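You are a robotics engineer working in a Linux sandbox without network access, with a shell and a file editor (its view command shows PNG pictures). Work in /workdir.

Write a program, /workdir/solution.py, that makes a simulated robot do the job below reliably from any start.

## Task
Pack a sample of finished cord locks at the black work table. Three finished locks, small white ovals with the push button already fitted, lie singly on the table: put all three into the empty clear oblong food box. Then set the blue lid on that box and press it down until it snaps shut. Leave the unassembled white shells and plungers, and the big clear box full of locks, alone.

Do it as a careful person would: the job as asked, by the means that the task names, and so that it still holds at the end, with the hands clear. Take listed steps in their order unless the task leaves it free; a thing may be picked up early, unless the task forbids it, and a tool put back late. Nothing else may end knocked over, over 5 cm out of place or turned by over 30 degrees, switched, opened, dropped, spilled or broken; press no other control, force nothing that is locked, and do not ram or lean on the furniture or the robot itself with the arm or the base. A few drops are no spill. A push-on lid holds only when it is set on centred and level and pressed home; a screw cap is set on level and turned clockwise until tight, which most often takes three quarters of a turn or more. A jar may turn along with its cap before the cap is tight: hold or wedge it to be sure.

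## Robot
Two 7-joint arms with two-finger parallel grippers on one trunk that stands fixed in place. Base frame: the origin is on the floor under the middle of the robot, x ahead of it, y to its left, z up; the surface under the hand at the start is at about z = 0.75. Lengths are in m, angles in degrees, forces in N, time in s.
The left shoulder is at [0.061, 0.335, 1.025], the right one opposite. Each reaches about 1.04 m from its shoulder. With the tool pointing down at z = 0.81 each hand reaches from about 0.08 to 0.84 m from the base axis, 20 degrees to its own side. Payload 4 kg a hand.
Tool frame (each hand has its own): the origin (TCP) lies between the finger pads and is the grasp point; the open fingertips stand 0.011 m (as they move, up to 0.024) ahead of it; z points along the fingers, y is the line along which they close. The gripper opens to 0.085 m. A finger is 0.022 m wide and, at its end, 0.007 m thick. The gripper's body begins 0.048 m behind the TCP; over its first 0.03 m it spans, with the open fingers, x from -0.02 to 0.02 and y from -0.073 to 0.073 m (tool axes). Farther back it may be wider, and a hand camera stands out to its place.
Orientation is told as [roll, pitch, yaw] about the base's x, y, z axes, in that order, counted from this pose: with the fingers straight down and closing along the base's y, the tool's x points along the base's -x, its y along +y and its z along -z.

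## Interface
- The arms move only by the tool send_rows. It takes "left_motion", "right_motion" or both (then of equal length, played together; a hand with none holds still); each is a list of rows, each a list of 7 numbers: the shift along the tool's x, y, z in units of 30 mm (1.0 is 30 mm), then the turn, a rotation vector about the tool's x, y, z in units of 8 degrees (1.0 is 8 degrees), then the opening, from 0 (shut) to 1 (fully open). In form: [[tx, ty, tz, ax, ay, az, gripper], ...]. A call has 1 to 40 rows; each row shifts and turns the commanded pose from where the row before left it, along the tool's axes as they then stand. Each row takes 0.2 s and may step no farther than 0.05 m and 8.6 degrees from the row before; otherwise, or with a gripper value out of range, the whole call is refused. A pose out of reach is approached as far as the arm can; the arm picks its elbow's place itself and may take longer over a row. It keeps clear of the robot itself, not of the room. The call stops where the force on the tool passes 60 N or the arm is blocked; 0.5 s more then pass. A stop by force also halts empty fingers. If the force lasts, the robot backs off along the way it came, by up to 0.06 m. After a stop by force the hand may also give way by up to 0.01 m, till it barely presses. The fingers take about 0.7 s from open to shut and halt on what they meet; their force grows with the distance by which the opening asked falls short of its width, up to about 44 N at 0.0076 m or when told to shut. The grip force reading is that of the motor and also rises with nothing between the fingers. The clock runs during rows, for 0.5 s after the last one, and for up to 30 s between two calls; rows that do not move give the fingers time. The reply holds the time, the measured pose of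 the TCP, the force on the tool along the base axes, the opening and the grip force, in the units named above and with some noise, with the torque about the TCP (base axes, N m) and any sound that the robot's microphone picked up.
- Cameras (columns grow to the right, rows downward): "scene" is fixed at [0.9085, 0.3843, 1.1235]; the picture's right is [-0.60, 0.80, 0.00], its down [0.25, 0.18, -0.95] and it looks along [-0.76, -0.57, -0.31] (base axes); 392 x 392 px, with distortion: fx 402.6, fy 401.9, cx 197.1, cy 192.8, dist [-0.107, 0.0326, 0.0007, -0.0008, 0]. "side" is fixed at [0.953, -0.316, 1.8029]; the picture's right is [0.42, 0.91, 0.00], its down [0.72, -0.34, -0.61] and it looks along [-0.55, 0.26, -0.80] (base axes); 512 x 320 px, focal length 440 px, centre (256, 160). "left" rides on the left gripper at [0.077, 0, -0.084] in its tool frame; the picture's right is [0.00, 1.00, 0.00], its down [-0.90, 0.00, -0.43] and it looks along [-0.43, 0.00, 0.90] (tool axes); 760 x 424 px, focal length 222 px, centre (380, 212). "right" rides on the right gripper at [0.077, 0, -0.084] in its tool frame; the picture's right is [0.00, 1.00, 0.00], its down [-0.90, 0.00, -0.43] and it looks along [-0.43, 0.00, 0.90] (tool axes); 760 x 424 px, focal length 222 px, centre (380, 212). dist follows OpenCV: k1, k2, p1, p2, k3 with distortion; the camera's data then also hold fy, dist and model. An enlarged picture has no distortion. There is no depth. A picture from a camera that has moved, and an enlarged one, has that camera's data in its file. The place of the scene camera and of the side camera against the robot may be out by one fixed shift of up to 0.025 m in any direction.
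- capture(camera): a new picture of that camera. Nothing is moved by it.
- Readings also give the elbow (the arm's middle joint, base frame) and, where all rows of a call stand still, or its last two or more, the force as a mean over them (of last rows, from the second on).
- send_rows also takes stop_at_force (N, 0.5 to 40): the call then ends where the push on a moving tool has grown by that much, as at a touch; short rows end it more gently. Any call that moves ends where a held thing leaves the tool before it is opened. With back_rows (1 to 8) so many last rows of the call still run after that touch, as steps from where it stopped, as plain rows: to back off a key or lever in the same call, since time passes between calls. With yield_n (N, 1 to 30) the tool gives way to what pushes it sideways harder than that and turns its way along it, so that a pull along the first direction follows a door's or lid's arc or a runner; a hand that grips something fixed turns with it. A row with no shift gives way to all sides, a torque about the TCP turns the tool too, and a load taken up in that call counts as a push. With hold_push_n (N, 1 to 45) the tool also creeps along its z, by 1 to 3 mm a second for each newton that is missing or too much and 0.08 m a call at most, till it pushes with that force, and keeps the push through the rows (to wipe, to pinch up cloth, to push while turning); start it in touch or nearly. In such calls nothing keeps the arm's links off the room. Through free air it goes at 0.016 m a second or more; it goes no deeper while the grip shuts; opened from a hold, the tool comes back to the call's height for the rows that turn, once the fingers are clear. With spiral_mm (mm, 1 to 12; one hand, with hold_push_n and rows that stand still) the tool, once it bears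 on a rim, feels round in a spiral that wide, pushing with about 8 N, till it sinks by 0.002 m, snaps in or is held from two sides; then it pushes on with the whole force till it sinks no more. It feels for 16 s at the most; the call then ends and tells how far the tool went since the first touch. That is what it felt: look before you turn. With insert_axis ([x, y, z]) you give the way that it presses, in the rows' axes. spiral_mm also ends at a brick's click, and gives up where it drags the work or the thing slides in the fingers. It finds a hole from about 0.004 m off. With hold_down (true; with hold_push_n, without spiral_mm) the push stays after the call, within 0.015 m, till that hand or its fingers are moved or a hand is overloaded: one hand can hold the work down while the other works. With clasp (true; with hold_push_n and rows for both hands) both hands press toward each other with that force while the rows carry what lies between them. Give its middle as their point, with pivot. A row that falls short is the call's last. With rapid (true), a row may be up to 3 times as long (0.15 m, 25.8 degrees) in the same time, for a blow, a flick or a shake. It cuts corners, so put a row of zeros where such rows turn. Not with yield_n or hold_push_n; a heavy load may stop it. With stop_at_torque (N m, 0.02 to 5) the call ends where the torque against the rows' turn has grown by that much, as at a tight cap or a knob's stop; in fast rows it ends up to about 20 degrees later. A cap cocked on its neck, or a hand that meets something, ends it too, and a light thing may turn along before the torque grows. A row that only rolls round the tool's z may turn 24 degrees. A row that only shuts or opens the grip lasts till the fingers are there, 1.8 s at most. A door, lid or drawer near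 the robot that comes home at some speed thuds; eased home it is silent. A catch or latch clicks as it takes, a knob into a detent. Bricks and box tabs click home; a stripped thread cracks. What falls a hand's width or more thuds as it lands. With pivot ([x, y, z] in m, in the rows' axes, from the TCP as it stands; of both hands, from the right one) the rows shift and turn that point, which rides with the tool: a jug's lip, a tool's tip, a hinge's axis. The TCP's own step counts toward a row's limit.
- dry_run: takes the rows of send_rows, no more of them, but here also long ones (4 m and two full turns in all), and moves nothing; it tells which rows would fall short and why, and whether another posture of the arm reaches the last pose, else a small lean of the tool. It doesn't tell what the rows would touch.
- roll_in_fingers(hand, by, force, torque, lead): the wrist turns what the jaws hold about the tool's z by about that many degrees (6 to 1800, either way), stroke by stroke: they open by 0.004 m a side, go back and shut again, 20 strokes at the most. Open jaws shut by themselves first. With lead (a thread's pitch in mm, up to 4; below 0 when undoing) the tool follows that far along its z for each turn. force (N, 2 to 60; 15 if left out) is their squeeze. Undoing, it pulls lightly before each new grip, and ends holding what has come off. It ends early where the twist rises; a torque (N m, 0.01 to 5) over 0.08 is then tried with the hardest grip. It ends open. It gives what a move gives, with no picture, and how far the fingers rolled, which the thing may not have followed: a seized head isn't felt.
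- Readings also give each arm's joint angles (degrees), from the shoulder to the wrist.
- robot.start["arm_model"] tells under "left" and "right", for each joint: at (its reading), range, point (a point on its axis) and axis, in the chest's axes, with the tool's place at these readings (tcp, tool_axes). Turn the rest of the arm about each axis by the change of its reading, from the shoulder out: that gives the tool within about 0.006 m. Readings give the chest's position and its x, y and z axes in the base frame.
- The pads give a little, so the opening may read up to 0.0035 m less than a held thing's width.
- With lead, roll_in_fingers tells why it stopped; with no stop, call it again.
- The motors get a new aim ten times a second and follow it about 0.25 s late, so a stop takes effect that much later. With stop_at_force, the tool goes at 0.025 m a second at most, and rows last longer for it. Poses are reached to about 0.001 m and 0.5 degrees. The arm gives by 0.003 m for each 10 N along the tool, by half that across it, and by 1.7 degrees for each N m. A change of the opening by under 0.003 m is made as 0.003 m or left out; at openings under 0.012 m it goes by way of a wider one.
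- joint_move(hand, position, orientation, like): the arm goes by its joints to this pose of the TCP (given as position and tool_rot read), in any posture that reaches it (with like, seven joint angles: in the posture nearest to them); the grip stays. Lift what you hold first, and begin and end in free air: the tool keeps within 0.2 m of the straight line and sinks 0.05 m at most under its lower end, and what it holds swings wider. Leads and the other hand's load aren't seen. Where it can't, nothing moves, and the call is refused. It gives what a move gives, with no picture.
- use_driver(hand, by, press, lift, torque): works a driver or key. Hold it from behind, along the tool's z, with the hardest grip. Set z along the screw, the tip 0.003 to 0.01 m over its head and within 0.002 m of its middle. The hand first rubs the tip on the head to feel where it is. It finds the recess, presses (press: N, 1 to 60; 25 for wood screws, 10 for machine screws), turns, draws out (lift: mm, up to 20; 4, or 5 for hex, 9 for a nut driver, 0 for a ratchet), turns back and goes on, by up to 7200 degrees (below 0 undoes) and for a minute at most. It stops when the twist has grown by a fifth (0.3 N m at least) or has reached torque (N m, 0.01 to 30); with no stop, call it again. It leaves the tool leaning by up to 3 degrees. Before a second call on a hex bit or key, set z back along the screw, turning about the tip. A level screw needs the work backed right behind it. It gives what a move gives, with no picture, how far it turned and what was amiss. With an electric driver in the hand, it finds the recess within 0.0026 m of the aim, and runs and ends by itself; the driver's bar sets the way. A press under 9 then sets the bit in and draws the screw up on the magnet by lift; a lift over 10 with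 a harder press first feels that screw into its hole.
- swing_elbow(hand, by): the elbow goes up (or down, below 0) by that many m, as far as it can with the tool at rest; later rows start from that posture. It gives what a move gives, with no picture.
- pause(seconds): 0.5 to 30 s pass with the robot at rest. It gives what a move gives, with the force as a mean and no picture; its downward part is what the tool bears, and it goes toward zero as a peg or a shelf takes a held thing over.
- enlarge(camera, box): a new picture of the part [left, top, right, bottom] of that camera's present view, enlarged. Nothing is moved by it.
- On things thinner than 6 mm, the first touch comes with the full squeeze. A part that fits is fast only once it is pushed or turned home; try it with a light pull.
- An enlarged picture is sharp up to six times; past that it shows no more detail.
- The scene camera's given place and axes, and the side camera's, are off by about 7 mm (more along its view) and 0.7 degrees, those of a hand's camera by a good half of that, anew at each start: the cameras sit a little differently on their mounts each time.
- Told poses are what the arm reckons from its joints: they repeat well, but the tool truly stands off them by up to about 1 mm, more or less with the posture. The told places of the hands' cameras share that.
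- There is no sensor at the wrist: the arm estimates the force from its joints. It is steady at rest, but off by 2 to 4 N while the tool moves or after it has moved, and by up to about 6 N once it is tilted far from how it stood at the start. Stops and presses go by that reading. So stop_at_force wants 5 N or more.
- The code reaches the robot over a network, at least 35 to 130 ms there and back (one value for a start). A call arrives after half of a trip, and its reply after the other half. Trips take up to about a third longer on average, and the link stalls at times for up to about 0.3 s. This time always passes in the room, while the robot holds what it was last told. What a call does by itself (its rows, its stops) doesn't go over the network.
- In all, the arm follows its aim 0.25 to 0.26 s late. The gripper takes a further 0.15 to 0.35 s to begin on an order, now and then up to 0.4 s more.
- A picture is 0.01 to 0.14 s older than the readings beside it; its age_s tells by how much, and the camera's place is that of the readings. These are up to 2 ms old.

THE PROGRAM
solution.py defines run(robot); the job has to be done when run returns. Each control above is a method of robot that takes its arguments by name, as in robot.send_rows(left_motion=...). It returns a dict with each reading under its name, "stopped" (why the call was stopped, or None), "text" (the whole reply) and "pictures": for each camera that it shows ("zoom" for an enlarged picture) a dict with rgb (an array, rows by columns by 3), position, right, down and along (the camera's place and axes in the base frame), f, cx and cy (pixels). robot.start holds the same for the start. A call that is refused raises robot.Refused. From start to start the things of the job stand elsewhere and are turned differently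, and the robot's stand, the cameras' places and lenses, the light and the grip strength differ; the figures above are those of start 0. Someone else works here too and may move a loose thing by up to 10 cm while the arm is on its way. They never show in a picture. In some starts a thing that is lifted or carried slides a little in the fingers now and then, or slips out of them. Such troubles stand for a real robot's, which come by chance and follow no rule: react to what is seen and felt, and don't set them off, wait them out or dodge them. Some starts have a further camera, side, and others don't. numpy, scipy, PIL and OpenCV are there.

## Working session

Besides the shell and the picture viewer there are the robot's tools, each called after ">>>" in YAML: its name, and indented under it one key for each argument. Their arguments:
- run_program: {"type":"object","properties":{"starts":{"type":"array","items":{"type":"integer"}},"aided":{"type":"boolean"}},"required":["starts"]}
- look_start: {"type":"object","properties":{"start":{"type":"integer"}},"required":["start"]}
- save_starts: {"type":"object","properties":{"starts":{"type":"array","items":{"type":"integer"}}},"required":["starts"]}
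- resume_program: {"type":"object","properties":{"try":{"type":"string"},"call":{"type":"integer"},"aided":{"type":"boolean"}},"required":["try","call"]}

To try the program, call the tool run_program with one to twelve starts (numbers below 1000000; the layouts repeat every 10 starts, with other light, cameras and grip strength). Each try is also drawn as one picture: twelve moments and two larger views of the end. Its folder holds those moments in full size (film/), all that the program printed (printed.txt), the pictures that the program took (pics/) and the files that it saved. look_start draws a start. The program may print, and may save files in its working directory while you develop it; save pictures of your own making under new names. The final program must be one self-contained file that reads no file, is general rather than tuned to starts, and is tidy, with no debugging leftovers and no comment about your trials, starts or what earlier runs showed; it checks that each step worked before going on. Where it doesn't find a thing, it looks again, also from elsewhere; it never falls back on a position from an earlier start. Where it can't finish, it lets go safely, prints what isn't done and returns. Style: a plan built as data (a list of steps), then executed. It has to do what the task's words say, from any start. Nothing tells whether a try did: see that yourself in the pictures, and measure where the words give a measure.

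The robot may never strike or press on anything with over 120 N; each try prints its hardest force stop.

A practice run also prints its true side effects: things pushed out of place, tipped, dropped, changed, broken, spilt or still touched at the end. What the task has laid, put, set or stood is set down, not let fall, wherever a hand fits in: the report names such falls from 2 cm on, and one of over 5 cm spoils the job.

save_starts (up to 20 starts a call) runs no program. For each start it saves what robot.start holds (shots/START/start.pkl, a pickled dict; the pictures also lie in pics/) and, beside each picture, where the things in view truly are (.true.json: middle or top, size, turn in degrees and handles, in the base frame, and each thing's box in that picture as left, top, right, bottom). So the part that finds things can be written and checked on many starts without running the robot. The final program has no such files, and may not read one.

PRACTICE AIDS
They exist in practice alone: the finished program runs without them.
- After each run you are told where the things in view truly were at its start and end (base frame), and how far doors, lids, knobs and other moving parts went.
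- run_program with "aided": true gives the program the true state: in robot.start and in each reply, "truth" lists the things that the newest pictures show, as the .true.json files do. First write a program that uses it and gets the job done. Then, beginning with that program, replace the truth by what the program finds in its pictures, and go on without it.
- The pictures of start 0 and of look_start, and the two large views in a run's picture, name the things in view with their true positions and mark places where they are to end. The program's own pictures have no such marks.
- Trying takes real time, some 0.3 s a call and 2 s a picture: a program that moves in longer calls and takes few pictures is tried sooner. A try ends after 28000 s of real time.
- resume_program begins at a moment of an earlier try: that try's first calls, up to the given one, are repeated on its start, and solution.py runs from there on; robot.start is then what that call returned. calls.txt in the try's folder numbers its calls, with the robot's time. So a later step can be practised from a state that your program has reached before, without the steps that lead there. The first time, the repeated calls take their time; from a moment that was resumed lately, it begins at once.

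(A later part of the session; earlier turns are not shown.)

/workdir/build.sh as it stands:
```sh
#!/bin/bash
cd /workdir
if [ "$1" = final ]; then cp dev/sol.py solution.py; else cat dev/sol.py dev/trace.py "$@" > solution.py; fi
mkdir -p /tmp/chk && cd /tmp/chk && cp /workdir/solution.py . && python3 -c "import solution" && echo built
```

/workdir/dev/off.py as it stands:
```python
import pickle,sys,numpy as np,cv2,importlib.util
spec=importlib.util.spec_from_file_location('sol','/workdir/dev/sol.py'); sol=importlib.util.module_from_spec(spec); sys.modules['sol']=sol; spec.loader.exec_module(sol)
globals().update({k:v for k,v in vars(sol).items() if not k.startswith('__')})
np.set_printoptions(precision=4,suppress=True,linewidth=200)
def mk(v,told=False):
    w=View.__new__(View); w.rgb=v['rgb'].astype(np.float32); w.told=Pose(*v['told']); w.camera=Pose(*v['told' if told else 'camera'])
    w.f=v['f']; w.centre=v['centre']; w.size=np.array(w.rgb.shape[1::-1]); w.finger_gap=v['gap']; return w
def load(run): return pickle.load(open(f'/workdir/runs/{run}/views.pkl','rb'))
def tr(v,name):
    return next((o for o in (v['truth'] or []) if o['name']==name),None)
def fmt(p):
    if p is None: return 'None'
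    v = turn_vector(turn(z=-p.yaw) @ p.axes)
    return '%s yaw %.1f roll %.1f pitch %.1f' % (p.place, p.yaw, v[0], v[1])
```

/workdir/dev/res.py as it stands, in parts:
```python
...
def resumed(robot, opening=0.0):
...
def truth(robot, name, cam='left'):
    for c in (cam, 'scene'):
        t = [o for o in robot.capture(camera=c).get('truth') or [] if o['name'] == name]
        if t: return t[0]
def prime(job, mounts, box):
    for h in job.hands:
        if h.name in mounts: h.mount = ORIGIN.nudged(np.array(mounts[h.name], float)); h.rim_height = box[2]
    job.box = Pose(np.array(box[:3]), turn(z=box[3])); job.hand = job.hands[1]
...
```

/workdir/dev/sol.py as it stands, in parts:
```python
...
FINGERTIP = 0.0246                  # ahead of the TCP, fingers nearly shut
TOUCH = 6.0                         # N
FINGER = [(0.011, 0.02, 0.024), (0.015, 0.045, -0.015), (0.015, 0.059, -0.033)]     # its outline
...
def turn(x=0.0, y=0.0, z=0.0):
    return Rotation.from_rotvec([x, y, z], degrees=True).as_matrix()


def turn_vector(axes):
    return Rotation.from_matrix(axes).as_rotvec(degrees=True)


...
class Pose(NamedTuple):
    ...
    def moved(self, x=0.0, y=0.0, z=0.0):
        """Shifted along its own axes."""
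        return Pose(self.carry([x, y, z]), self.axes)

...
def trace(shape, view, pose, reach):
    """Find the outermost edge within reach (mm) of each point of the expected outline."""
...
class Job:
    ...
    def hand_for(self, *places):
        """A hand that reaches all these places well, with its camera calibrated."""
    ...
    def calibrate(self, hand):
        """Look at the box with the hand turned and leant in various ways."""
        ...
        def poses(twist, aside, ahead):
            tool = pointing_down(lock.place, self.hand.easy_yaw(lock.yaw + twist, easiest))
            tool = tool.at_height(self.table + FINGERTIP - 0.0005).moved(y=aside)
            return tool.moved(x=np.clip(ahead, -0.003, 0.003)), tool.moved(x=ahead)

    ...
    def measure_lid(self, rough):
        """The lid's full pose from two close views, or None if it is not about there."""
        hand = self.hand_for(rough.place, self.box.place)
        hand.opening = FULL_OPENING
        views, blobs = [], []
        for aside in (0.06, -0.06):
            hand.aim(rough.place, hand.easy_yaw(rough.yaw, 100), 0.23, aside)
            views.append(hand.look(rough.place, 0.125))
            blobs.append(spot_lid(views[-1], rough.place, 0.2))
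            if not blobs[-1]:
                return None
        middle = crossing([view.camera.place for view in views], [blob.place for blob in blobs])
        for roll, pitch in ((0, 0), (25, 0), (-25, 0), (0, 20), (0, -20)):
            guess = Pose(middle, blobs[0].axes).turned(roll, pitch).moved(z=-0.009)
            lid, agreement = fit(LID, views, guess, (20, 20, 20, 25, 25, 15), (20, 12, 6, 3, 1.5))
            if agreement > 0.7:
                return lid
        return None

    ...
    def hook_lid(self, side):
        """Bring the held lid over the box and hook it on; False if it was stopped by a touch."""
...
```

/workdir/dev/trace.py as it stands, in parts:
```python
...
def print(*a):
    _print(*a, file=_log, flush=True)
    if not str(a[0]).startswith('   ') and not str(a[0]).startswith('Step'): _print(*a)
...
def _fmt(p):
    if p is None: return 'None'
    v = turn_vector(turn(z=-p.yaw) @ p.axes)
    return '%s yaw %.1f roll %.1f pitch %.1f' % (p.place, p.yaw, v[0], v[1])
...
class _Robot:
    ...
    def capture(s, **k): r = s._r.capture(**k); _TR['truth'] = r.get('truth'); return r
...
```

>>> run_program:
  starts: [110,111,112,113,114,115,116,117,118,119]

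```text
start 110: the program ran to its end; ended at 225 s after 102 calls; force stops 0; side effects: none; picture: runs/049_start110/film.png
truly, at the start (base frame, m): finished cord lock middle [0.58, 0.03, 0.754], turned 90.0 degrees; lidded box middle [0.381, -0.09, 0.78], turned -170.0 degrees; finished cord lock middle [0.44, -0.23, 0.754], turned 90.0 degrees; finished cord lock middle [0.36, -0.21, 0.754], turned 90.0 degrees; lid middle [0.46, 0.12, 0.763], turned 90.0 degrees; spring stock bag middle [0.622, -0.445, 0.761]; cord lock button middle [0.447, -0.23, 0.754], slid to -0.0 (shut 0.0, open 0.004); cord lock button middle [0.587, 0.03, 0.754], slid to -0.0 (shut 0.0, open 0.004); shell stock bag middle [0.619, -0.552, 0.766]; parts scoop middle [0.648, -0.262, 0.771], turned 180.0 degrees; bench scale tare button middle [0.584, -0.185, 0.769], slid to -0.0 (shut 0.0, open 0.002); cord lock button middle [0.367, -0.21, 0.754], slid to -0.0 (shut 0.0, open 0.004); clear cup middle [0.755, -0.465, 0.785], turned 90.0 degrees; plastic tub middle [0.655, -0.65, 0.793], turned 90.0 degrees; bench scale middle [0.67, -0.13, 0.759], turned -90.0 degrees; work lamp middle [0.83, 0.011, 0.978], turned 0.0 degrees
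truly, at the end (base frame, m): finished cord lock middle [0.407, -0.096, 0.758], turned -171.0 degrees; lidded box middle [0.385, -0.084, 0.78], turned -171.0 degrees; finished cord lock middle [0.402, -0.065, 0.758], turned 9.0 degrees; finished cord lock middle [0.368, -0.102, 0.758], turned 9.0 degrees; spring stock bag middle [0.622, -0.445, 0.761]; lid middle [0.385, -0.084, 0.809], turned 9.0 degrees; shell stock bag middle [0.619, -0.552, 0.766]; bench scale tare button middle [0.584, -0.185, 0.769], slid to -0.0 (shut 0.0, open 0.002); cord lock button middle [0.405, -0.09, 0.758], slid to -0.0 (shut 0.0, open 0.004)
truly, parts that move: cord lock button slides from 0 (shut) to 4 (open) mm: -0 at the start, -0 to -0 on the way, -0 at the end; bench scale tare button slides from 0 (shut) to 2 (open) mm: -0 at the start, -0 to -0 on the way, -0 at the end; work lamp switch slides from 0 (shut) to 2 (open) mm: -0 at the start, -0 to -0 on the way, -0 at the end
Step: find the food box.
Step: put lock 1 of 3 into the box.
Step: put lock 2 of 3 into the box.
Step: put lock 3 of 3 into the box.
Step: set the lid on the box.
Step: see that the box is still in its place.
Step: press the lid shut.
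Done: the locks are in the box and its lid has snapped shut.

start 111: the program ran to its end; ended at 222 s after 100 calls; force stops 0; side effects: none; picture: runs/049_start111/film.png
truly, at the start (base frame, m): finished cord lock middle [0.58, 0.08, 0.754], turned 90.0 degrees; lidded box middle [0.461, -0.016, 0.78], turned -81.0 degrees; finished cord lock middle [0.44, -0.18, 0.754], turned 90.0 degrees; finished cord lock middle [0.36, -0.16, 0.754], turned 90.0 degrees; lid middle [0.46, 0.171, 0.763], turned 90.0 degrees; cord lock button middle [0.447, -0.18, 0.754], slid to -0.0 (shut 0.0, open 0.004); cord lock button middle [0.367, -0.16, 0.754], slid to -0.0 (shut 0.0, open 0.004); bench scale tare button middle [0.584, -0.135, 0.769], slid to -0.0 (shut 0.0, open 0.002); cord lock button middle [0.587, 0.08, 0.754], slid to -0.0 (shut 0.0, open 0.004); parts scoop middle [0.648, -0.212, 0.771], turned -180.0 degrees; bench scale middle [0.67, -0.08, 0.759], turned -90.0 degrees
truly, at the end (base frame, m): finished cord lock middle [0.442, -0.028, 0.758], turned 102.0 degrees; lidded box middle [0.455, -0.007, 0.78], turned -81.0 degrees; finished cord lock middle [0.436, 0.013, 0.758], turned -81.0 degrees; finished cord lock middle [0.474, -0.024, 0.758], turned -80.0 degrees; spring stock bag middle [0.622, -0.395, 0.761]; shell stock bag middle [0.619, -0.501, 0.766]
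truly, parts that move: cord lock button slides from 0 (shut) to 4 (open) mm: -0 at the start, -0 to -0 on the way, -0 at the end; bench scale tare button slides from 0 (shut) to 2 (open) mm: -0 at the start, -0 to -0 on the way, -0 at the end; work lamp switch slides from 0 (shut) to 2 (open) mm: -0 at the start, -0 to -0 on the way, -0 at the end
Step: find the food box.
Step: put lock 1 of 3 into the box.
Step: put lock 2 of 3 into the box.
Step: put lock 3 of 3 into the box.
Step: set the lid on the box.
Step: see that the box is still in its place.
Step: press the lid shut.
Done: the locks are in the box and its lid has snapped shut.

start 112: the program ran to its end; ended at 213 s after 100 calls; force stops 0; side effects: none; picture: runs/049_start112/film.png
truly, at the start (base frame, m): finished cord lock middle [0.63, 0.13, 0.754], turned 90.0 degrees; lidded box middle [0.498, -0.001, 0.78], turned -92.0 degrees; finished cord lock middle [0.49, -0.13, 0.754], turned 90.0 degrees; finished cord lock middle [0.41, -0.11, 0.754], turned 90.0 degrees; lid middle [0.51, 0.221, 0.763], turned 90.0 degrees; cord lock button middle [0.637, 0.13, 0.754], slid to -0.0 (shut 0.0, open 0.004); cord lock button middle [0.417, -0.11, 0.754], slid to -0.0 (shut 0.0, open 0.004); cord lock button middle [0.497, -0.13, 0.754], slid to -0.0 (shut 0.0, open 0.004); bench scale tare button middle [0.634, -0.085, 0.769], slid to -0.0 (shut 0.0, open 0.002); parts scoop middle [0.698, -0.162, 0.771], turned -180.0 degrees; work lamp middle [0.88, 0.111, 0.978], turned 0.0 degrees; bench scale middle [0.72, -0.03, 0.759], turned -90.0 degrees; spring stock bag middle [0.672, -0.345, 0.761]
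truly, at the end (base frame, m): finished cord lock middle [0.51, 0.029, 0.758], turned -93.0 degrees; lidded box middle [0.494, 0.01, 0.78], turned -92.0 degrees; finished cord lock middle [0.481, 0.029, 0.758], turned 94.0 degrees; finished cord lock middle [0.507, -0.013, 0.758], turned 89.0 degrees; shell stock bag middle [0.669, -0.451, 0.766]
truly, parts that move: cord lock button slides from 0 (shut) to 4 (open) mm: -0 at the start, -0 to -0 on the way, -0 at the end; bench scale tare button slides from 0 (shut) to 2 (open) mm: -0 at the start, -0 to -0 on the way, -0 at the end; work lamp switch slides from 0 (shut) to 2 (open) mm: -0 at the start, -0 to -0 on the way, -0 at the end
Step: find the food box.
Step: put lock 1 of 3 into the box.
Step: put lock 2 of 3 into the box.
Step: put lock 3 of 3 into the box.
Step: set the lid on the box.
Step: see that the box is still in its place.
Step: press the lid shut.
Done: the locks are in the box and its lid has snapped shut.

start 113: the program ran to its end; ended at 254 s after 119 calls; force stops 0; side effects: none; picture: runs/049_start113/film.png
truly, at the start (base frame, m): finished cord lock middle [0.63, 0.08, 0.754], turned 90.0 degrees; lidded box middle [0.541, -0.047, 0.78], turned -95.0 degrees; finished cord lock middle [0.49, -0.18, 0.754], turned 90.0 degrees; finished cord lock middle [0.41, -0.16, 0.754], turned 90.0 degrees; lid middle [0.51, 0.17, 0.763], turned 90.0 degrees; cord lock button middle [0.497, -0.18, 0.754], slid to -0.0 (shut 0.0, open 0.004); cord lock button middle [0.417, -0.16, 0.754], slid to -0.0 (shut 0.0, open 0.004); bench scale tare button middle [0.634, -0.135, 0.769], slid to -0.0 (shut 0.0, open 0.002); cord lock button middle [0.637, 0.08, 0.754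], slid to -0.0 (shut 0.0, open 0.004); parts scoop middle [0.698, -0.212, 0.771], turned 180.0 degrees; spring stock bag middle [0.672, -0.395, 0.761]; shell stock bag middle [0.669, -0.502, 0.766]; bench scale middle [0.72, -0.08, 0.759], turned -90.0 degrees; clear cup middle [0.805, -0.415, 0.785], turned 90.0 degrees; work lamp middle [0.88, 0.061, 0.978], turned 0.0 degrees; purple cord bag middle [0.876, -0.267, 0.785]
truly, at the end (base frame, m): finished cord lock middle [0.572, -0.025, 0.758], turned -96.0 degrees; lidded box middle [0.552, -0.042, 0.78], turned -96.0 degrees; finished cord lock middle [0.538, -0.021, 0.758], turned 85.0 degrees; finished cord lock middle [0.563, -0.063, 0.758], turned 87.0 degrees; spring stock bag middle [0.672, -0.395, 0.761]
truly, parts that move: cord lock button slides from 0 (shut) to 4 (open) mm: -0 at the start, -0 to -0 on the way, -0 at the end; bench scale tare button slides from 0 (shut) to 2 (open) mm: -0 at the start, -0 to -0 on the way, -0 at the end; work lamp switch slides from 0 (shut) to 2 (open) mm: -0 at the start, -0 to -0 on the way, -0 at the end
Step: find the food box.
Step: put lock 1 of 3 into the box.
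Step: put lock 2 of 3 into the box.
Step: put lock 3 of 3 into the box.
Step: set the lid on the box.
  Setback: the fingers missed the lid's ridge.
Step: see that the box is still in its place.
Step: press the lid shut.
Done: the locks are in the box and its lid has snapped shut.

start 114: the program ran to its end; ended at 197 s after 100 calls; force stops 0; side effects: none; picture: runs/049_start114/film.png
truly, at the start (base frame, m): finished cord lock middle [0.58, 0.08, 0.754], turned 90.0 degrees; lidded box middle [0.423, -0.042, 0.78], turned 165.0 degrees; finished cord lock middle [0.44, -0.18, 0.754], turned 90.0 degrees; finished cord lock middle [0.36, -0.16, 0.754], turned 90.0 degrees; cord lock button middle [0.447, -0.18, 0.754], slid to -0.0 (shut 0.0, open 0.004); bench scale tare button middle [0.584, -0.135, 0.769], slid to -0.0 (shut 0.0, open 0.002); lid middle [0.46, 0.171, 0.763], turned 90.0 degrees; cord lock button middle [0.367, -0.16, 0.754], slid to -0.0 (shut 0.0, open 0.004); parts scoop middle [0.648, -0.212, 0.771], turned -180.0 degrees; spring stock bag middle [0.622, -0.395, 0.761]; cord lock button middle [0.587, 0.08, 0.754], slid to -0.0 (shut 0.0, open 0.004); bench scale middle [0.67, -0.08, 0.759], turned -90.0 degrees; shell stock bag middle [0.619, -0.501, 0.766]; clear cup middle [0.755, -0.415, 0.785], turned 90.0 degrees; purple cord bag middle [0.826, -0.267, 0.785]
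truly, at the end (base frame, m): finished cord lock middle [0.422, -0.064, 0.758], turned 166.0 degrees; lidded box middle [0.408, -0.046, 0.78], turned 165.0 degrees; finished cord lock middle [0.431, -0.034, 0.758], turned -15.0 degrees; finished cord lock middle [0.386, -0.053, 0.758], turned -15.0 degrees; spring stock bag middle [0.622, -0.395, 0.761]; shell stock bag middle [0.619, -0.501, 0.766]
truly, parts that move: cord lock button slides from 0 (shut) to 4 (open) mm: -0 at the start, -0 to -0 on the way, -0 at the end; bench scale tare button slides from 0 (shut) to 2 (open) mm: -0 at the start, -0 to -0 on the way, -0 at the end; work lamp switch slides from 0 (shut) to 2 (open) mm: -0 at the start, -0 to -0 on the way, -0 at the end
Step: find the food box.
Step: put lock 1 of 3 into the box.
Step: put lock 2 of 3 into the box.
Step: put lock 3 of 3 into the box.
Step: set the lid on the box.
Step: see that the box is still in its place.
Step: press the lid shut.
Done: the locks are in the box and its lid has snapped shut.

start 115: the program ran to its end; ended at 412 s after 267 calls; force stops 0; side effects: none; picture: runs/049_start115/film.png
truly, at the start (base frame, m): finished cord lock middle [0.63, 0.08, 0.754], turned 90.0 degrees; lidded box middle [0.485, -0.029, 0.78], turned 170.0 degrees; finished cord lock middle [0.49, -0.18, 0.754], turned 90.0 degrees; finished cord lock middle [0.41, -0.16, 0.754], turned 90.0 degrees; lid middle [0.51, 0.171, 0.763], turned 90.0 degrees; cord lock button middle [0.497, -0.18, 0.754], slid to -0.0 (shut 0.0, open 0.004); cord lock button middle [0.417, -0.16, 0.754], slid to -0.0 (shut 0.0, open 0.004); cord lock button middle [0.637, 0.08, 0.754], slid to -0.0 (shut 0.0, open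 0.004); bench scale tare button middle [0.634, -0.135, 0.769], slid to -0.0 (shut 0.0, open 0.002); parts scoop middle [0.698, -0.212, 0.771], turned -180.0 degrees; spring stock bag middle [0.672, -0.395, 0.761]; bench scale middle [0.72, -0.08, 0.759], turned -90.0 degrees; work lamp middle [0.88, 0.061, 0.978], turned 0.0 degrees; shell stock bag middle [0.669, -0.501, 0.766]; clear cup middle [0.805, -0.415, 0.785], turned 90.0 degrees
truly, at the end (base frame, m): finished cord lock middle [0.5, -0.051, 0.758], turned 170.0 degrees; lidded box middle [0.484, -0.033, 0.78], turned 170.0 degrees; finished cord lock middle [0.462, -0.041, 0.758], turned -11.0 degrees; finished cord lock middle [0.505, -0.022, 0.758], turned -9.0 degrees; lid middle [0.477, -0.095, 0.792], turned 172.0 degrees; spring stock bag middle [0.672, -0.395, 0.761]
truly, parts that move: cord lock button slides from 0 (shut) to 4 (open) mm: -0 at the start, -0 to -0 on the way, -0 at the end; bench scale tare button slides from 0 (shut) to 2 (open) mm: -0 at the start, -0 to -0 on the way, -0 at the end; work lamp switch slides from 0 (shut) to 2 (open) mm: -0 at the start, -0 to -0 on the way, -0 at the end
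Step: find the food box.
Step: put lock 1 of 3 into the box.
Step: put lock 2 of 3 into the box.
Step: put lock 3 of 3 into the box.
Step: set the lid on the box.
  Setback: it slipped out of the fingers.
  Setback: it slipped out of the fingers.
  Setback: it slipped out of the fingers.
  Setback: the fingers missed the lid's ridge.
  Setback: the place is out of the arm's reach.
  Setback: the place is out of the arm's reach.
  Setback: the place is out of the arm's reach.
  Setback: the place is out of the arm's reach.
  Setback: the place is out of the arm's reach.
  Setback: the place is out of the arm's reach.
  Setback: the place is out of the arm's reach.
  Setback: the place is out of the arm's reach.
  Setback: the place is out of the arm's reach.
  Setback: the place is out of the arm's reach.
Not done: set the lid on the box; see that the box is still in its place; press the lid shut.

start 116: the program ran to its end; ended at 242 s after 116 calls; force stops 0; side effects: none; picture: runs/049_start116/film.png
truly, at the start (base frame, m): finished cord lock middle [0.63, 0.08, 0.754], turned 90.0 degrees; lidded box middle [0.446, -0.041, 0.78], turned -46.0 degrees; finished cord lock middle [0.49, -0.18, 0.754], turned 90.0 degrees; finished cord lock middle [0.41, -0.16, 0.754], turned 90.0 degrees; lid middle [0.51, 0.171, 0.763], turned 90.0 degrees; cord lock button middle [0.637, 0.08, 0.754], slid to -0.0 (shut 0.0, open 0.004); cord lock button middle [0.417, -0.16, 0.754], slid to -0.0 (shut 0.0, open 0.004); cord lock button middle [0.497, -0.18, 0.754], slid to -0.0 (shut 0.0, open 0.004); work lamp middle [0.88, 0.061, 0.978], turned 0.0 degrees; bench scale tare button middle [0.634, -0.135, 0.769], slid to -0.0 (shut 0.0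, open 0.002); bench scale middle [0.72, -0.08, 0.759], turned -90.0 degrees
truly, at the end (base frame, m): finished cord lock middle [0.449, -0.057, 0.758], turned 139.0 degrees; lidded box middle [0.447, -0.033, 0.78], turned -45.0 degrees; finished cord lock middle [0.42, -0.027, 0.758], turned -51.0 degrees; finished cord lock middle [0.472, -0.036, 0.758], turned -50.0 degrees; spring stock bag middle [0.672, -0.395, 0.761]
truly, parts that move: cord lock button slides from 0 (shut) to 4 (open) mm: -0 at the start, -0 to -0 on the way, -0 at the end; bench scale tare button slides from 0 (shut) to 2 (open) mm: -0 at the start, -0 to -0 on the way, -0 at the end; work lamp switch slides from 0 (shut) to 2 (open) mm: -0 at the start, -0 to -0 on the way, -0 at the end
Step: find the food box.
Step: put lock 1 of 3 into the box.
Step: put lock 2 of 3 into the box.
Step: put lock 3 of 3 into the box.
Step: set the lid on the box.
  Setback: it slipped out of the fingers.
Step: see that the box is still in its place.
Step: press the lid shut.
Done: the locks are in the box and its lid has snapped shut.

start 117: the program ran to its end; ended at 216 s after 107 calls; force stops 0; side effects: none; picture: runs/049_start117/film.png
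truly, at the start (base frame, m): finished cord lock middle [0.58, 0.08, 0.754], turned 90.0 degrees; lidded box middle [0.395, -0.053, 0.78], turned -170.0 degrees; finished cord lock middle [0.44, -0.18, 0.754], turned 90.0 degrees; finished cord lock middle [0.36, -0.16, 0.754], turned 90.0 degrees; lid middle [0.46, 0.171, 0.763], turned 90.0 degrees; cord lock button middle [0.447, -0.18, 0.754], slid to -0.0 (shut 0.0, open 0.004); cord lock button middle [0.367, -0.16, 0.754], slid to -0.0 (shut 0.0, open 0.004); bench scale tare button middle [0.584, -0.135, 0.769], slid to -0.0 (shut 0.0, open 0.002); cord lock button middle [0.587, 0.08, 0.754], slid to -0.0 (shut 0.0, open 0.004); parts scoop middle [0.648, -0.212, 0.771], turned -180.0 degrees
truly, at the end (base frame, m): finished cord lock middle [0.421, -0.051, 0.758], turned -168.0 degrees; lidded box middle [0.398, -0.042, 0.78], turned -169.0 degrees; finished cord lock middle [0.414, -0.021, 0.758], turned 13.0 degrees; finished cord lock middle [0.382, -0.059, 0.758], turned 12.0 degrees; spring stock bag middle [0.622, -0.395, 0.761]; shell stock bag middle [0.619, -0.501, 0.766]
truly, parts that move: cord lock button slides from 0 (shut) to 4 (open) mm: -0 at the start, -0 to -0 on the way, -0 at the end; bench scale tare button slides from 0 (shut) to 2 (open) mm: -0 at the start, -0 to -0 on the way, -0 at the end; work lamp switch slides from 0 (shut) to 2 (open) mm: -0 at the start, -0 to -0 on the way, -0 at the end
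Step: find the food box.
Step: put lock 1 of 3 into the box.
Step: put lock 2 of 3 into the box.
Step: put lock 3 of 3 into the box.
Step: set the lid on the box.
Step: see that the box is still in its place.
Step: press the lid shut.
Done: the locks are in the box and its lid has snapped shut.

start 118: the program ran to its end; ended at 207 s after 100 calls; force stops 0; side effects: none; picture: runs/049_start118/film.png
truly, at the start (base frame, m): finished cord lock middle [0.63, 0.08, 0.754], turned 90.0 degrees; lidded box middle [0.508, -0.061, 0.78], turned 166.0 degrees; finished cord lock middle [0.49, -0.18, 0.754], turned 90.0 degrees; finished cord lock middle [0.41, -0.16, 0.754], turned 90.0 degrees; lid middle [0.51, 0.171, 0.763], turned 90.0 degrees; cord lock button middle [0.417, -0.16, 0.754], slid to -0.0 (shut 0.0, open 0.004); cord lock button middle [0.497, -0.18, 0.754], slid to -0.0 (shut 0.0, open 0.004); cord lock button middle [0.637, 0.08, 0.754], slid to -0.0 (shut 0.0, open 0.004); bench scale tare button middle [0.634, -0.135, 0.769], slid to -0.0 (shut 0.0, open 0.002)
truly, at the end (base frame, m): finished cord lock middle [0.512, -0.085, 0.758], turned 167.0 degrees; lidded box middle [0.498, -0.066, 0.78], turned 166.0 degrees; finished cord lock middle [0.475, -0.075, 0.758], turned -13.0 degrees; finished cord lock middle [0.52, -0.056, 0.758], turned -13.0 degrees; spring stock bag middle [0.672, -0.395, 0.761]
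truly, parts that move: cord lock button slides from 0 (shut) to 4 (open) mm: -0 at the start, -0 to -0 on the way, -0 at the end; bench scale tare button slides from 0 (shut) to 2 (open) mm: -0 at the start, -0 to -0 on the way, -0 at the end; work lamp switch slides from 0 (shut) to 2 (open) mm: -0 at the start, -0 to -0 on the way, -0 at the end
Step: find the food box.
Step: put lock 1 of 3 into the box.
Step: put lock 2 of 3 into the box.
Step: put lock 3 of 3 into the box.
Step: set the lid on the box.
Step: see that the box is still in its place.
Step: press the lid shut.
Done: the locks are in the box and its lid has snapped shut.

start 119: the program ran to its end; ended at 202 s after 100 calls; force stops 0; side effects: none; picture: runs/049_start119/film.png
truly, at the start (base frame, m): finished cord lock middle [0.58, 0.13, 0.754], turned 90.0 degrees; lidded box middle [0.334, 0.009, 0.78], turned 25.0 degrees; finished cord lock middle [0.44, -0.13, 0.754], turned 90.0 degrees; finished cord lock middle [0.36, -0.11, 0.754], turned 90.0 degrees; cord lock button middle [0.447, -0.13, 0.754], slid to -0.0 (shut 0.0, open 0.004); cord lock button middle [0.367, -0.11, 0.754], slid to -0.0 (shut 0.0, open 0.004); bench scale tare button middle [0.584, -0.085, 0.769], slid to -0.0 (shut 0.0, open 0.002); lid middle [0.46, 0.22, 0.763], turned 90.0 degrees; parts scoop middle [0.648, -0.162, 0.771], turned 180.0 degrees; bench scale middle [0.67, -0.03, 0.759], turned -90.0 degrees; spring stock bag middle [0.622, -0.345, 0.761]
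truly, at the end (base frame, m): finished cord lock middle [0.363, 0.01, 0.758], turned -159.0 degrees; lidded box middle [0.338, 0.017, 0.78], turned 24.0 degrees; finished cord lock middle [0.349, 0.039, 0.758], turned 32.0 degrees; finished cord lock middle [0.325, -0.005, 0.758], turned 29.0 degrees; shell stock bag middle [0.619, -0.452, 0.766]; spring stock bag middle [0.622, -0.345, 0.761]; scorched reject shell middle [0.565, -0.62, 0.754], turned 125.0 degrees; plastic tub middle [0.655, -0.55, 0.793], turned 90.0 degrees
truly, parts that move: cord lock button slides from 0 (shut) to 4 (open) mm: -0 at the start, -0 to -0 on the way, -0 at the end; bench scale tare button slides from 0 (shut) to 2 (open) mm: -0 at the start, -0 to -0 on the way, -0 at the end
Step: find the food box.
Step: put lock 1 of 3 into the box.
Step: put lock 2 of 3 into the box.
Step: put lock 3 of 3 into the box.
Step: set the lid on the box.
Step: see that the box is still in its place.
Step: press the lid shut.
Done: the locks are in the box and its lid has snapped shut.
```

View /workdir/runs/049_start115/film.png

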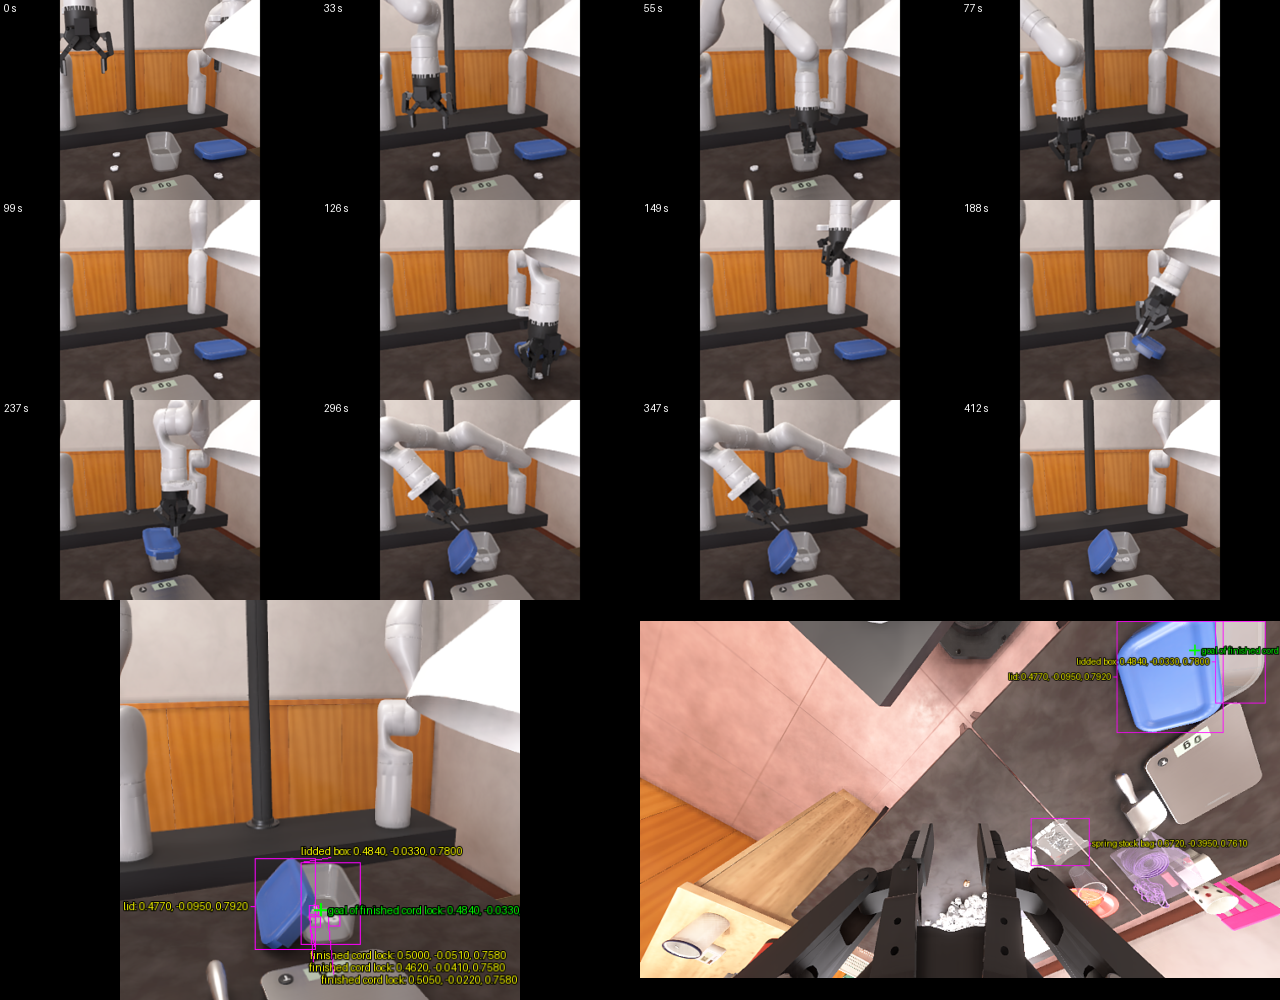

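```bash
cd /workdir && sed -n '78,175p' runs/049_start115/calls.txt | awk '{printf "%s:%s:%s ", $1,$2,substr($4,1,3)}'; echo; ls runs/049_start115 runs/049_start115/pics | head -20
```

```text
78:164.8:sen 79:167.4:sen 80:169.4:sen 81:171.1:sen 82:172.7:sen 83:172.8:enl 84:174.7:sen 85:174.8:enl 86:176.5:sen 87:176.6:enl 88:178.5:sen 89:178.6:enl 90:180.7:sen 91:183.7:sen 92:183.8:cap 93:186.5:sen 94:188.3:sen 95:190.4:sen 96:192.4:sen 97:192.5:enl 98:192.7:cap 99:194.2:sen 100:195.4:sen 101:200.1:sen 102:201.9:sen 103:203.1:sen 104:204.8:sen 105:204.9:enl 106:206.8:sen 107:206.9:enl 108:208.8:sen 109:208.9:enl 110:210.5:sen 111:210.6:enl 112:212.3:sen 113:215.3:sen 114:215.5:cap 115:218.1:sen 116:219.8:sen 117:221.4:sen 118:222.8:sen 119:223.0:enl 120:225.7:sen 121:225.8:cap 122:229.2:sen 123:229.3:enl 124:230.4:cap 125:231.9:sen 126:233.1:sen 127:237.5:sen 128:239.1:sen 129:240.4:sen 130:242.2:sen 131:242.4:enl 132:244.2:sen 133:244.3:enl 134:246.2:sen 135:246.3:enl 136:248.2:sen 137:248.3:enl 138:250.0:sen 139:253.1:sen 140:253.2:cap 141:255.8:sen 142:257.6:sen 143:259.5:sen 144:260.9:sen 145:262.7:sen 146:264.8:sen 147:266.2:sen 148:268.0:sen 149:269.8:sen 150:271.4:sen 151:272.7:sen 152:274.5:sen 153:274.6:enl 154:276.3:sen 155:276.4:enl 156:278.6:sen 157:278.8:enl 158:280.4:sen 159:280.6:enl 160:282.6:sen 161:283.8:sen 162:285.4:sen 163:287.6:sen 164:287.8:enl 165:289.4:sen 166:289.6:enl 167:291.3:sen 168:291.4:enl 169:293.3:sen 170:293.4:enl 171:295.8:sen 172:296.6:sen 173:298.5:sen 174:300.7:sen 175:300.9:enl 
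runs/049_start115:
calls.txt
film
film.png
pics
printed.txt
solution.py

runs/049_start115/pics:
000_left.json
000_left.png
000_right.json
000_right.png
000_scene.json
000_scene.png
000_side.json
000_side.png
003_right.json
003_right.png
006_zoom.json
```

```bash
cd /workdir && cat > solution.py <<'EOF'
def run(robot):
    print([l for l in robot.start["text"].splitlines() if not l.startswith(("right", "chest"))])
    r = robot.capture(camera="left")
    print([(o["name"], o["centre"], o.get("yaw"), o.get("tilt")) for o in r["truth"] if o["name"] in ("lidded box", "lid")])
EOF
python3 - <<'EOF'
import cv2,numpy as np,glob
fs=['098_left','124_left','097_zoom','123_zoom']
ims=[]
for f in fs:
    g=glob.glob('/workdir/runs/049_start115/pics/%s.png'%f)
    if g: im=cv2.imread(g[0]); ims.append(cv2.resize(im,(600,335)))
print(len(ims))
cv2.imwrite('/workdir/dbg/m.png',np.vstack([np.hstack(ims[:2]),np.hstack(ims[2:])]))
EOF
```

```text
2Traceback (most recent call last):
  File "<stdin>", line 8, in <module>
    return _nx.concatenate(arrs, 1, dtype=dtype, casting=casting)
           ~~~~~~~~~~~~~~~^^^^^^^^^^^^^^^^^^^^^^^^^^^^^^^^^^^^^^^
ValueError: need at least one array to concatenate
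```

>>> resume_program:
  try: "runs/049_start115"
  call: 101
  aided: true

```text
start 115: the program ran to its end; ended at 200 s after 1 calls; force stops 0; side effects: none; picture: runs/050_start115/film.png
truly, at the start (base frame, m): finished cord lock middle [0.63, 0.08, 0.754], turned 90.0 degrees; lidded box middle [0.485, -0.029, 0.78], turned 170.0 degrees; finished cord lock middle [0.49, -0.18, 0.754], turned 90.0 degrees; finished cord lock middle [0.41, -0.16, 0.754], turned 90.0 degrees; lid middle [0.51, 0.171, 0.763], turned 90.0 degrees; cord lock button middle [0.497, -0.18, 0.754], slid to -0.0 (shut 0.0, open 0.004); cord lock button middle [0.417, -0.16, 0.754], slid to -0.0 (shut 0.0, open 0.004); cord lock button middle [0.637, 0.08, 0.754], slid to -0.0 (shut 0.0, open 0.004); bench scale tare button middle [0.634, -0.135, 0.769], slid to -0.0 (shut 0.0, open 0.002); parts scoop middle [0.698, -0.212, 0.771], turned -180.0 degrees; spring stock bag middle [0.672, -0.395, 0.761]; bench scale middle [0.72, -0.08, 0.759], turned -90.0 degrees; work lamp middle [0.88, 0.061, 0.978], turned 0.0 degrees; shell stock bag middle [0.669, -0.501, 0.766]; clear cup middle [0.805, -0.415, 0.785], turned 90.0 degrees
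truly, at the end (base frame, m): finished cord lock middle [0.499, -0.057, 0.758], turned 170.0 degrees; lidded box middle [0.483, -0.04, 0.78], turned 169.0 degrees; finished cord lock middle [0.461, -0.047, 0.758], turned -12.0 degrees; finished cord lock middle [0.504, -0.028, 0.758], turned -10.0 degrees; lid middle [0.488, -0.041, 0.815], turned 169.0 degrees; cord lock button middle [0.46, -0.054, 0.758], slid to -0.0 (shut 0.0, open 0.004); cord lock button middle [0.5, -0.05, 0.758], slid to -0.0 (shut 0.0, open 0.004); bench scale tare button middle [0.634, -0.135, 0.769], slid to -0.0 (shut 0.0, open 0.002); bench scale middle [0.72, -0.08, 0.759], turned -90.0 degrees; parts scoop middle [0.698, -0.212, 0.771], turned -180.0 degrees; spring stock bag middle [0.672, -0.395, 0.761]; work lamp middle [0.88, 0.061, 0.978], turned 0.0 degrees; long lilac cord middle [0.874, -0.267, 0.778]; purple cord bag middle [0.876, -0.267, 0.785]; long lilac cord middle [0.876, -0.264, 0.782]; long lilac cord middle [0.874, -0.267, 0.773]
truly, parts that move: cord lock button slides from 0 (shut) to 4 (open) mm: -0 at the start, -0 to -0 on the way, -0 at the end; bench scale tare button slides from 0 (shut) to 2 (open) mm: -0 at the start, -0 to -0 on the way, -0 at the end; work lamp switch slides from 0 (shut) to 2 (open) mm: -0 at the start, -0 to -0 on the way, -0 at the end
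['time_s: 200.1', 'left_position: [0.4818, -0.0793, 0.8501]', 'left_tool_rot: [1.6, -3.3, 170.0]', 'left_wrist_force: [0.2, 0.5, 0.0]', 'left_moment: [-0.09, 0.07, 0.14]', 'left_gripper_width: 0.0', 'left_grip_force: 29.5', 'left_joint angles: [40.0, 49.2, -5.0, 67.7, 0.7, 65.1, -33.6]', 'left_elbow: [0.3069, 0.13, 1.3001]', "left joints allow a turn about the tool's z of: [240.0, -170.0]", 'stopped in row 21 (left hand): the held thing left the tool; the commanded pose is now the measured one']
[('lidded box', [0.483, -0.04, 0.78], 169.0, 0), ('lid', [0.488, -0.041, 0.815], 169.0, 4)]
```

```bash
cd /workdir && python3 - <<'EOF'
import re,glob,collections
rows=[];ok=0
for f in sorted(glob.glob('runs/0[2-4]*/trace.txt')):
    L=open(f).read().splitlines(); tg=None; gf=None; last=None
    for i,l in enumerate(L):
        m=re.match(r'    t([0-9.]+) [lr] n(\d+)',l)
        if m: t=float(m[1]); n=int(m[2])
        g=re.match(r'   grip 0.000 -> (0.01\d+) ([0-9.]+)',l)
        if g: tg=t; gf=g[2]
        if m and n in(39,40) and 'stop_at_force' in l and 'stopped' not in l: ok+=1
        if m and 'held thing' in l and tg and not any('DROPPED' in x for x in L[i-1:i+3]):
            rows.append((f[5:17],n,re.search(r'row (\d+)',l)[1] if 'row' in l else '?',round(t-tg,1),gf))
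print(ok)
for r in rows: print(*r,end=' | ')
EOF
```

```text
47
023_start2/t 40 24 12.5 24.3 | 025_start20/ 12 3 3.7 29.0 | 025_start20/ 4 4 6.1 28.6 | 025_start28/ 10 5 1.3 41.0 | 028_start44/ 10 10 2.7 21.5 | 028_start48/ 10 5 1.4 31.0 | 028_start48/ 13 12 5.4 30.6 | 032_start51/ 10 6 1.5 28.3 | 039_start62/ 9 6 4.2 27.9 | 039_start67/ 10 9 2.2 25.6 | 039_start67/ 10 10 2.7 25.9 | 039_start92/ 40 30 13.8 36.0 | 039_start92/ 6 6 4.7 36.4 | 040_start61/ 3 3 27.2 25.6 | 040_start61/ 3 3 58.3 25.6 | 040_start63/ 5 3 0.9 44.0 | 040_start65/ 40 24 10.4 27.1 | 040_start68/ 10 10 2.4 42.3 | 040_start68/ 40 25 11.4 42.7 | 048_start60/ 40 27 12.1 24.8 | 048_start62/ 4 4 5.0 27.5 | 048_start63/ 10 6 1.7 43.4 | 048_start63/ 9 5 4.2 43.8 | 048_start63/ 3 2 36.4 43.5 | 048_start63/ 40 40 25.5 43.1 | 048_start67/ 4 4 2.7 25.8 | 
```

```bash
cd /workdir && python3 - <<'EOF'
s=open('dev/sol.py').read()
def rep(a,b):
    global s
    assert s.count(a)==1,(s.count(a),a)
    s=s.replace(a,b)
rep("""TOUCH = 6.0 ""","""WRIST = 0.31                        # behind the TCP
TOUCH = 6.0 """)
rep("hand = self.hand_for(rough.place, self.box.place)","hand = self.hand_for(rough.moved(z=WRIST).place, self.box.place)")
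open('dev/sol.py','w').write(s)
EOF
cat > dev/a_mount.py <<'EOF'
from off import *
import json,glob
d='/workdir/runs/049_start115/pics/'
def pic(n):
    j=json.load(open(n[:-4]+'.json')); j['rgb']=cv2.imread(n)[...,::-1]; return j
print(json.load(open(d+'006_zoom.json')).keys())
for n in sorted(glob.glob(d+'0[3-6]*_zoom.png')):
    j=json.load(open(n[:-4]+'.json')); print(n[-12:],np.round(j['position'],3),np.round(j['along'],2))
EOF
cd dev; python3 a_mount.py
```

```text
dict_keys(['position', 'right', 'down', 'along', 'f', 'cx', 'cy', 'age_s'])
037_zoom.png [ 0.489 -0.003  1.01 ] [-0.08 -0.42 -0.9 ]
040_zoom.png [ 0.469 -0.17   0.963] [ 0.39 -0.18 -0.9 ]
050_zoom.png [0.489 0.035 0.955] [-0.17 -0.4  -0.9 ]
057_zoom.png [ 0.49  -0.002  1.01 ] [-0.08 -0.43 -0.9 ]
063_zoom.png [ 0.514 -0.025  1.06 ] [-0.42 -0.07 -0.9 ]
065_zoom.png [ 0.494 -0.053  1.01 ] [ 0.26  0.48 -0.84]
068_zoom.png [ 0.495 -0.054  1.01 ] [-0.41  0.37 -0.84]
```

```bash
cd /workdir && cat > dev/x6.py <<'EOF'

def run(robot):
    r, job = resumed(robot, 0.0)
    hand = job.hand = job.hands[1]; job.parked = job.hands[0]
    t = truth(robot, 'lidded box'); job.box = Pose(np.array([*t['centre'][:2], 0.811]), turn(z=t['yaw']))
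    job.calibrate(hand)
    _print(hand.mount.place * 1000, turn_vector(hand.mount.axes), _fmt(job.box))
EOF
./build.sh dev/res.py dev/x6.py
```

```text
built
```

>>> resume_program:
  try: "runs/049_start115"
  call: 68
  aided: true

```text
start 115: the program ran to its end; ended at 167 s after 12 calls; force stops 0; side effects: none; picture: runs/051_start115/film.png
truly, at the start (base frame, m): finished cord lock middle [0.63, 0.08, 0.754], turned 90.0 degrees; lidded box middle [0.485, -0.029, 0.78], turned 170.0 degrees; finished cord lock middle [0.49, -0.18, 0.754], turned 90.0 degrees; finished cord lock middle [0.41, -0.16, 0.754], turned 90.0 degrees; lid middle [0.51, 0.171, 0.763], turned 90.0 degrees; cord lock button middle [0.497, -0.18, 0.754], slid to -0.0 (shut 0.0, open 0.004); cord lock button middle [0.417, -0.16, 0.754], slid to -0.0 (shut 0.0, open 0.004); cord lock button middle [0.637, 0.08, 0.754], slid to -0.0 (shut 0.0, open 0.004); bench scale tare button middle [0.634, -0.135, 0.769], slid to -0.0 (shut 0.0, open 0.002); parts scoop middle [0.698, -0.212, 0.771], turned -180.0 degrees; spring stock bag middle [0.672, -0.395, 0.761]; bench scale middle [0.72, -0.08, 0.759], turned -90.0 degrees; work lamp middle [0.88, 0.061, 0.978], turned 0.0 degrees; shell stock bag middle [0.669, -0.501, 0.766]; clear cup middle [0.805, -0.415, 0.785], turned 90.0 degrees
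truly, at the end (base frame, m): finished cord lock middle [0.501, -0.047, 0.758], turned 170.0 degrees; lidded box middle [0.485, -0.029, 0.78], turned 170.0 degrees; finished cord lock middle [0.463, -0.038, 0.758], turned -11.0 degrees; finished cord lock middle [0.506, -0.017, 0.758], turned -9.0 degrees; cord lock button middle [0.505, -0.024, 0.758], slid to -0.0 (shut 0.0, open 0.004); cord lock button middle [0.502, -0.04, 0.758], slid to -0.0 (shut 0.0, open 0.004); cord lock button middle [0.462, -0.044, 0.758], slid to -0.0 (shut 0.0, open 0.004); bench scale tare button middle [0.634, -0.135, 0.769], slid to -0.0 (shut 0.0, open 0.002); lid middle [0.51, 0.171, 0.763], turned 90.0 degrees; bench scale middle [0.72, -0.08, 0.759], turned -90.0 degrees; parts scoop middle [0.698, -0.212, 0.771], turned -180.0 degrees; work lamp middle [0.88, 0.061, 0.978], turned 0.0 degrees; spring stock bag middle [0.672, -0.395, 0.761]
truly, parts that move: cord lock button slides from 0 (shut) to 4 (open) mm: -0 at the start, -0 to -0 on the way, -0 at the end; bench scale tare button slides from 0 (shut) to 2 (open) mm: -0 at the start, -0 to -0 on the way, -0 at the end; work lamp switch slides from 0 (shut) to 2 (open) mm: -0 at the start, -0 to -0 on the way, -0 at the end
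[-3.8434  3.2046  4.9124] [ 0.1528 -0.0389 -0.2616] [ 0.4845 -0.0287  0.8116] yaw 169.5 roll 0.0 pitch 0.0
```

```bash
cd /workdir && cat > dev/x7.py <<'EOF'

def run(robot):
    r, job = resumed(robot, 0.0)
    prime(job, {'left': [-3.8434, 3.2046, 4.9124, 0.1528, -0.0389, -0.2616]}, [0.4845, -0.0287, 0.8116, 169.5])
    hand = job.hand; job.parked = job.hands[0]; hand.held_width = 0.006; hand.opening = 0.0
    robot.pause(seconds=_WAIT)
    _follow = hand.follow
    def follow(poses, **k):
        if len(poses) < 39: return _follow(poses, **k)
        for a, b in ((0, 11), (11, 15), (15, 18), (18, 20), (20, 22), (22, 24), (24, 28), (28, 31), (31, 40)):
            _follow(poses[a:b], **k)
            t = robot.capture(camera='left')['truth']
            _print(b, hand.width, hand.reading['left_wrist_force'], hand.reading['left_moment'], [(o['centre'], o.get('yaw'), o.get('tilt')) for o in t if o['name'] in ('lidded box', 'lid')])
        return True
    hand.follow = follow
    try: job.hook_lid(1)
    except Setback as s: _print(s, hand.reading['stopped'])
EOF
echo "_WAIT = 3" > dev/cfg2.py; ./build.sh dev/res.py dev/cfg2.py dev/x7.py
```

```text
built
```

>>> resume_program:
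  try: "runs/049_start115"
  call: 96
  aided: true

```text
start 115: the program ran to its end; ended at 200 s after 5 calls; force stops 0; side effects: none; picture: runs/052_start115/film.png
truly, at the start (base frame, m): finished cord lock middle [0.63, 0.08, 0.754], turned 90.0 degrees; lidded box middle [0.485, -0.029, 0.78], turned 170.0 degrees; finished cord lock middle [0.49, -0.18, 0.754], turned 90.0 degrees; finished cord lock middle [0.41, -0.16, 0.754], turned 90.0 degrees; lid middle [0.51, 0.171, 0.763], turned 90.0 degrees; cord lock button middle [0.497, -0.18, 0.754], slid to -0.0 (shut 0.0, open 0.004); cord lock button middle [0.417, -0.16, 0.754], slid to -0.0 (shut 0.0, open 0.004); cord lock button middle [0.637, 0.08, 0.754], slid to -0.0 (shut 0.0, open 0.004); bench scale tare button middle [0.634, -0.135, 0.769], slid to -0.0 (shut 0.0, open 0.002); parts scoop middle [0.698, -0.212, 0.771], turned -180.0 degrees; spring stock bag middle [0.672, -0.395, 0.761]; bench scale middle [0.72, -0.08, 0.759], turned -90.0 degrees; work lamp middle [0.88, 0.061, 0.978], turned 0.0 degrees; shell stock bag middle [0.669, -0.501, 0.766]; clear cup middle [0.805, -0.415, 0.785], turned 90.0 degrees
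truly, at the end (base frame, m): finished cord lock middle [0.501, -0.052, 0.758], turned 170.0 degrees; lidded box middle [0.485, -0.034, 0.78], turned 170.0 degrees; finished cord lock middle [0.464, -0.043, 0.758], turned -11.0 degrees; finished cord lock middle [0.506, -0.022, 0.758], turned -9.0 degrees; lid middle [0.449, -0.015, 0.816], turned 171.0 degrees; cord lock button middle [0.462, -0.049, 0.758], slid to -0.0 (shut 0.0, open 0.004); cord lock button middle [0.505, -0.029, 0.758], slid to -0.0 (shut 0.0, open 0.004); bench scale tare button middle [0.634, -0.135, 0.769], slid to -0.0 (shut 0.0, open 0.002); bench scale middle [0.72, -0.08, 0.759], turned -90.0 degrees; parts scoop middle [0.698, -0.212, 0.771], turned -180.0 degrees; spring stock bag middle [0.672, -0.395, 0.761]
truly, parts that move: cord lock button slides from 0 (shut) to 4 (open) mm: -0 at the start, -0 to -0 on the way, -0 at the end; bench scale tare button slides from 0 (shut) to 2 (open) mm: -0 at the start, -0 to -0 on the way, -0 at the end; work lamp switch slides from 0 (shut) to 2 (open) mm: -0 at the start, -0 to -0 on the way, -0 at the end
it slipped out of the fingers None
```

```bash
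cd /workdir && cat runs/052_start115/trace.txt | cut -c1-220; cat runs/052_start115/calls.txt | tail -6; echo "_WAIT = 0.5" > dev/cfg2.py; sed -i 's/    robot.pause(seconds=_WAIT)/    _print(robot.pause(seconds=_WAIT)["left_gripper_width"])/' dev/x7.py; ./build.sh dev/res.py dev/cfg2.py dev/x7.py
```

```text
    t199.5 l n6 [0.4449, -0.0499, 0.8776] [0.0, 0.2, 169.4] F [0.4, 1.2, 0.6] w 0.0    J [42, 40, -4, 81, 3, 59, -36] 
96 192.7 s send_rows
97 192.8 s capture
98 192.9 s capture
99 194.1 s pause
100 197.7 s pause
101 199.5 s send_rows
built
```

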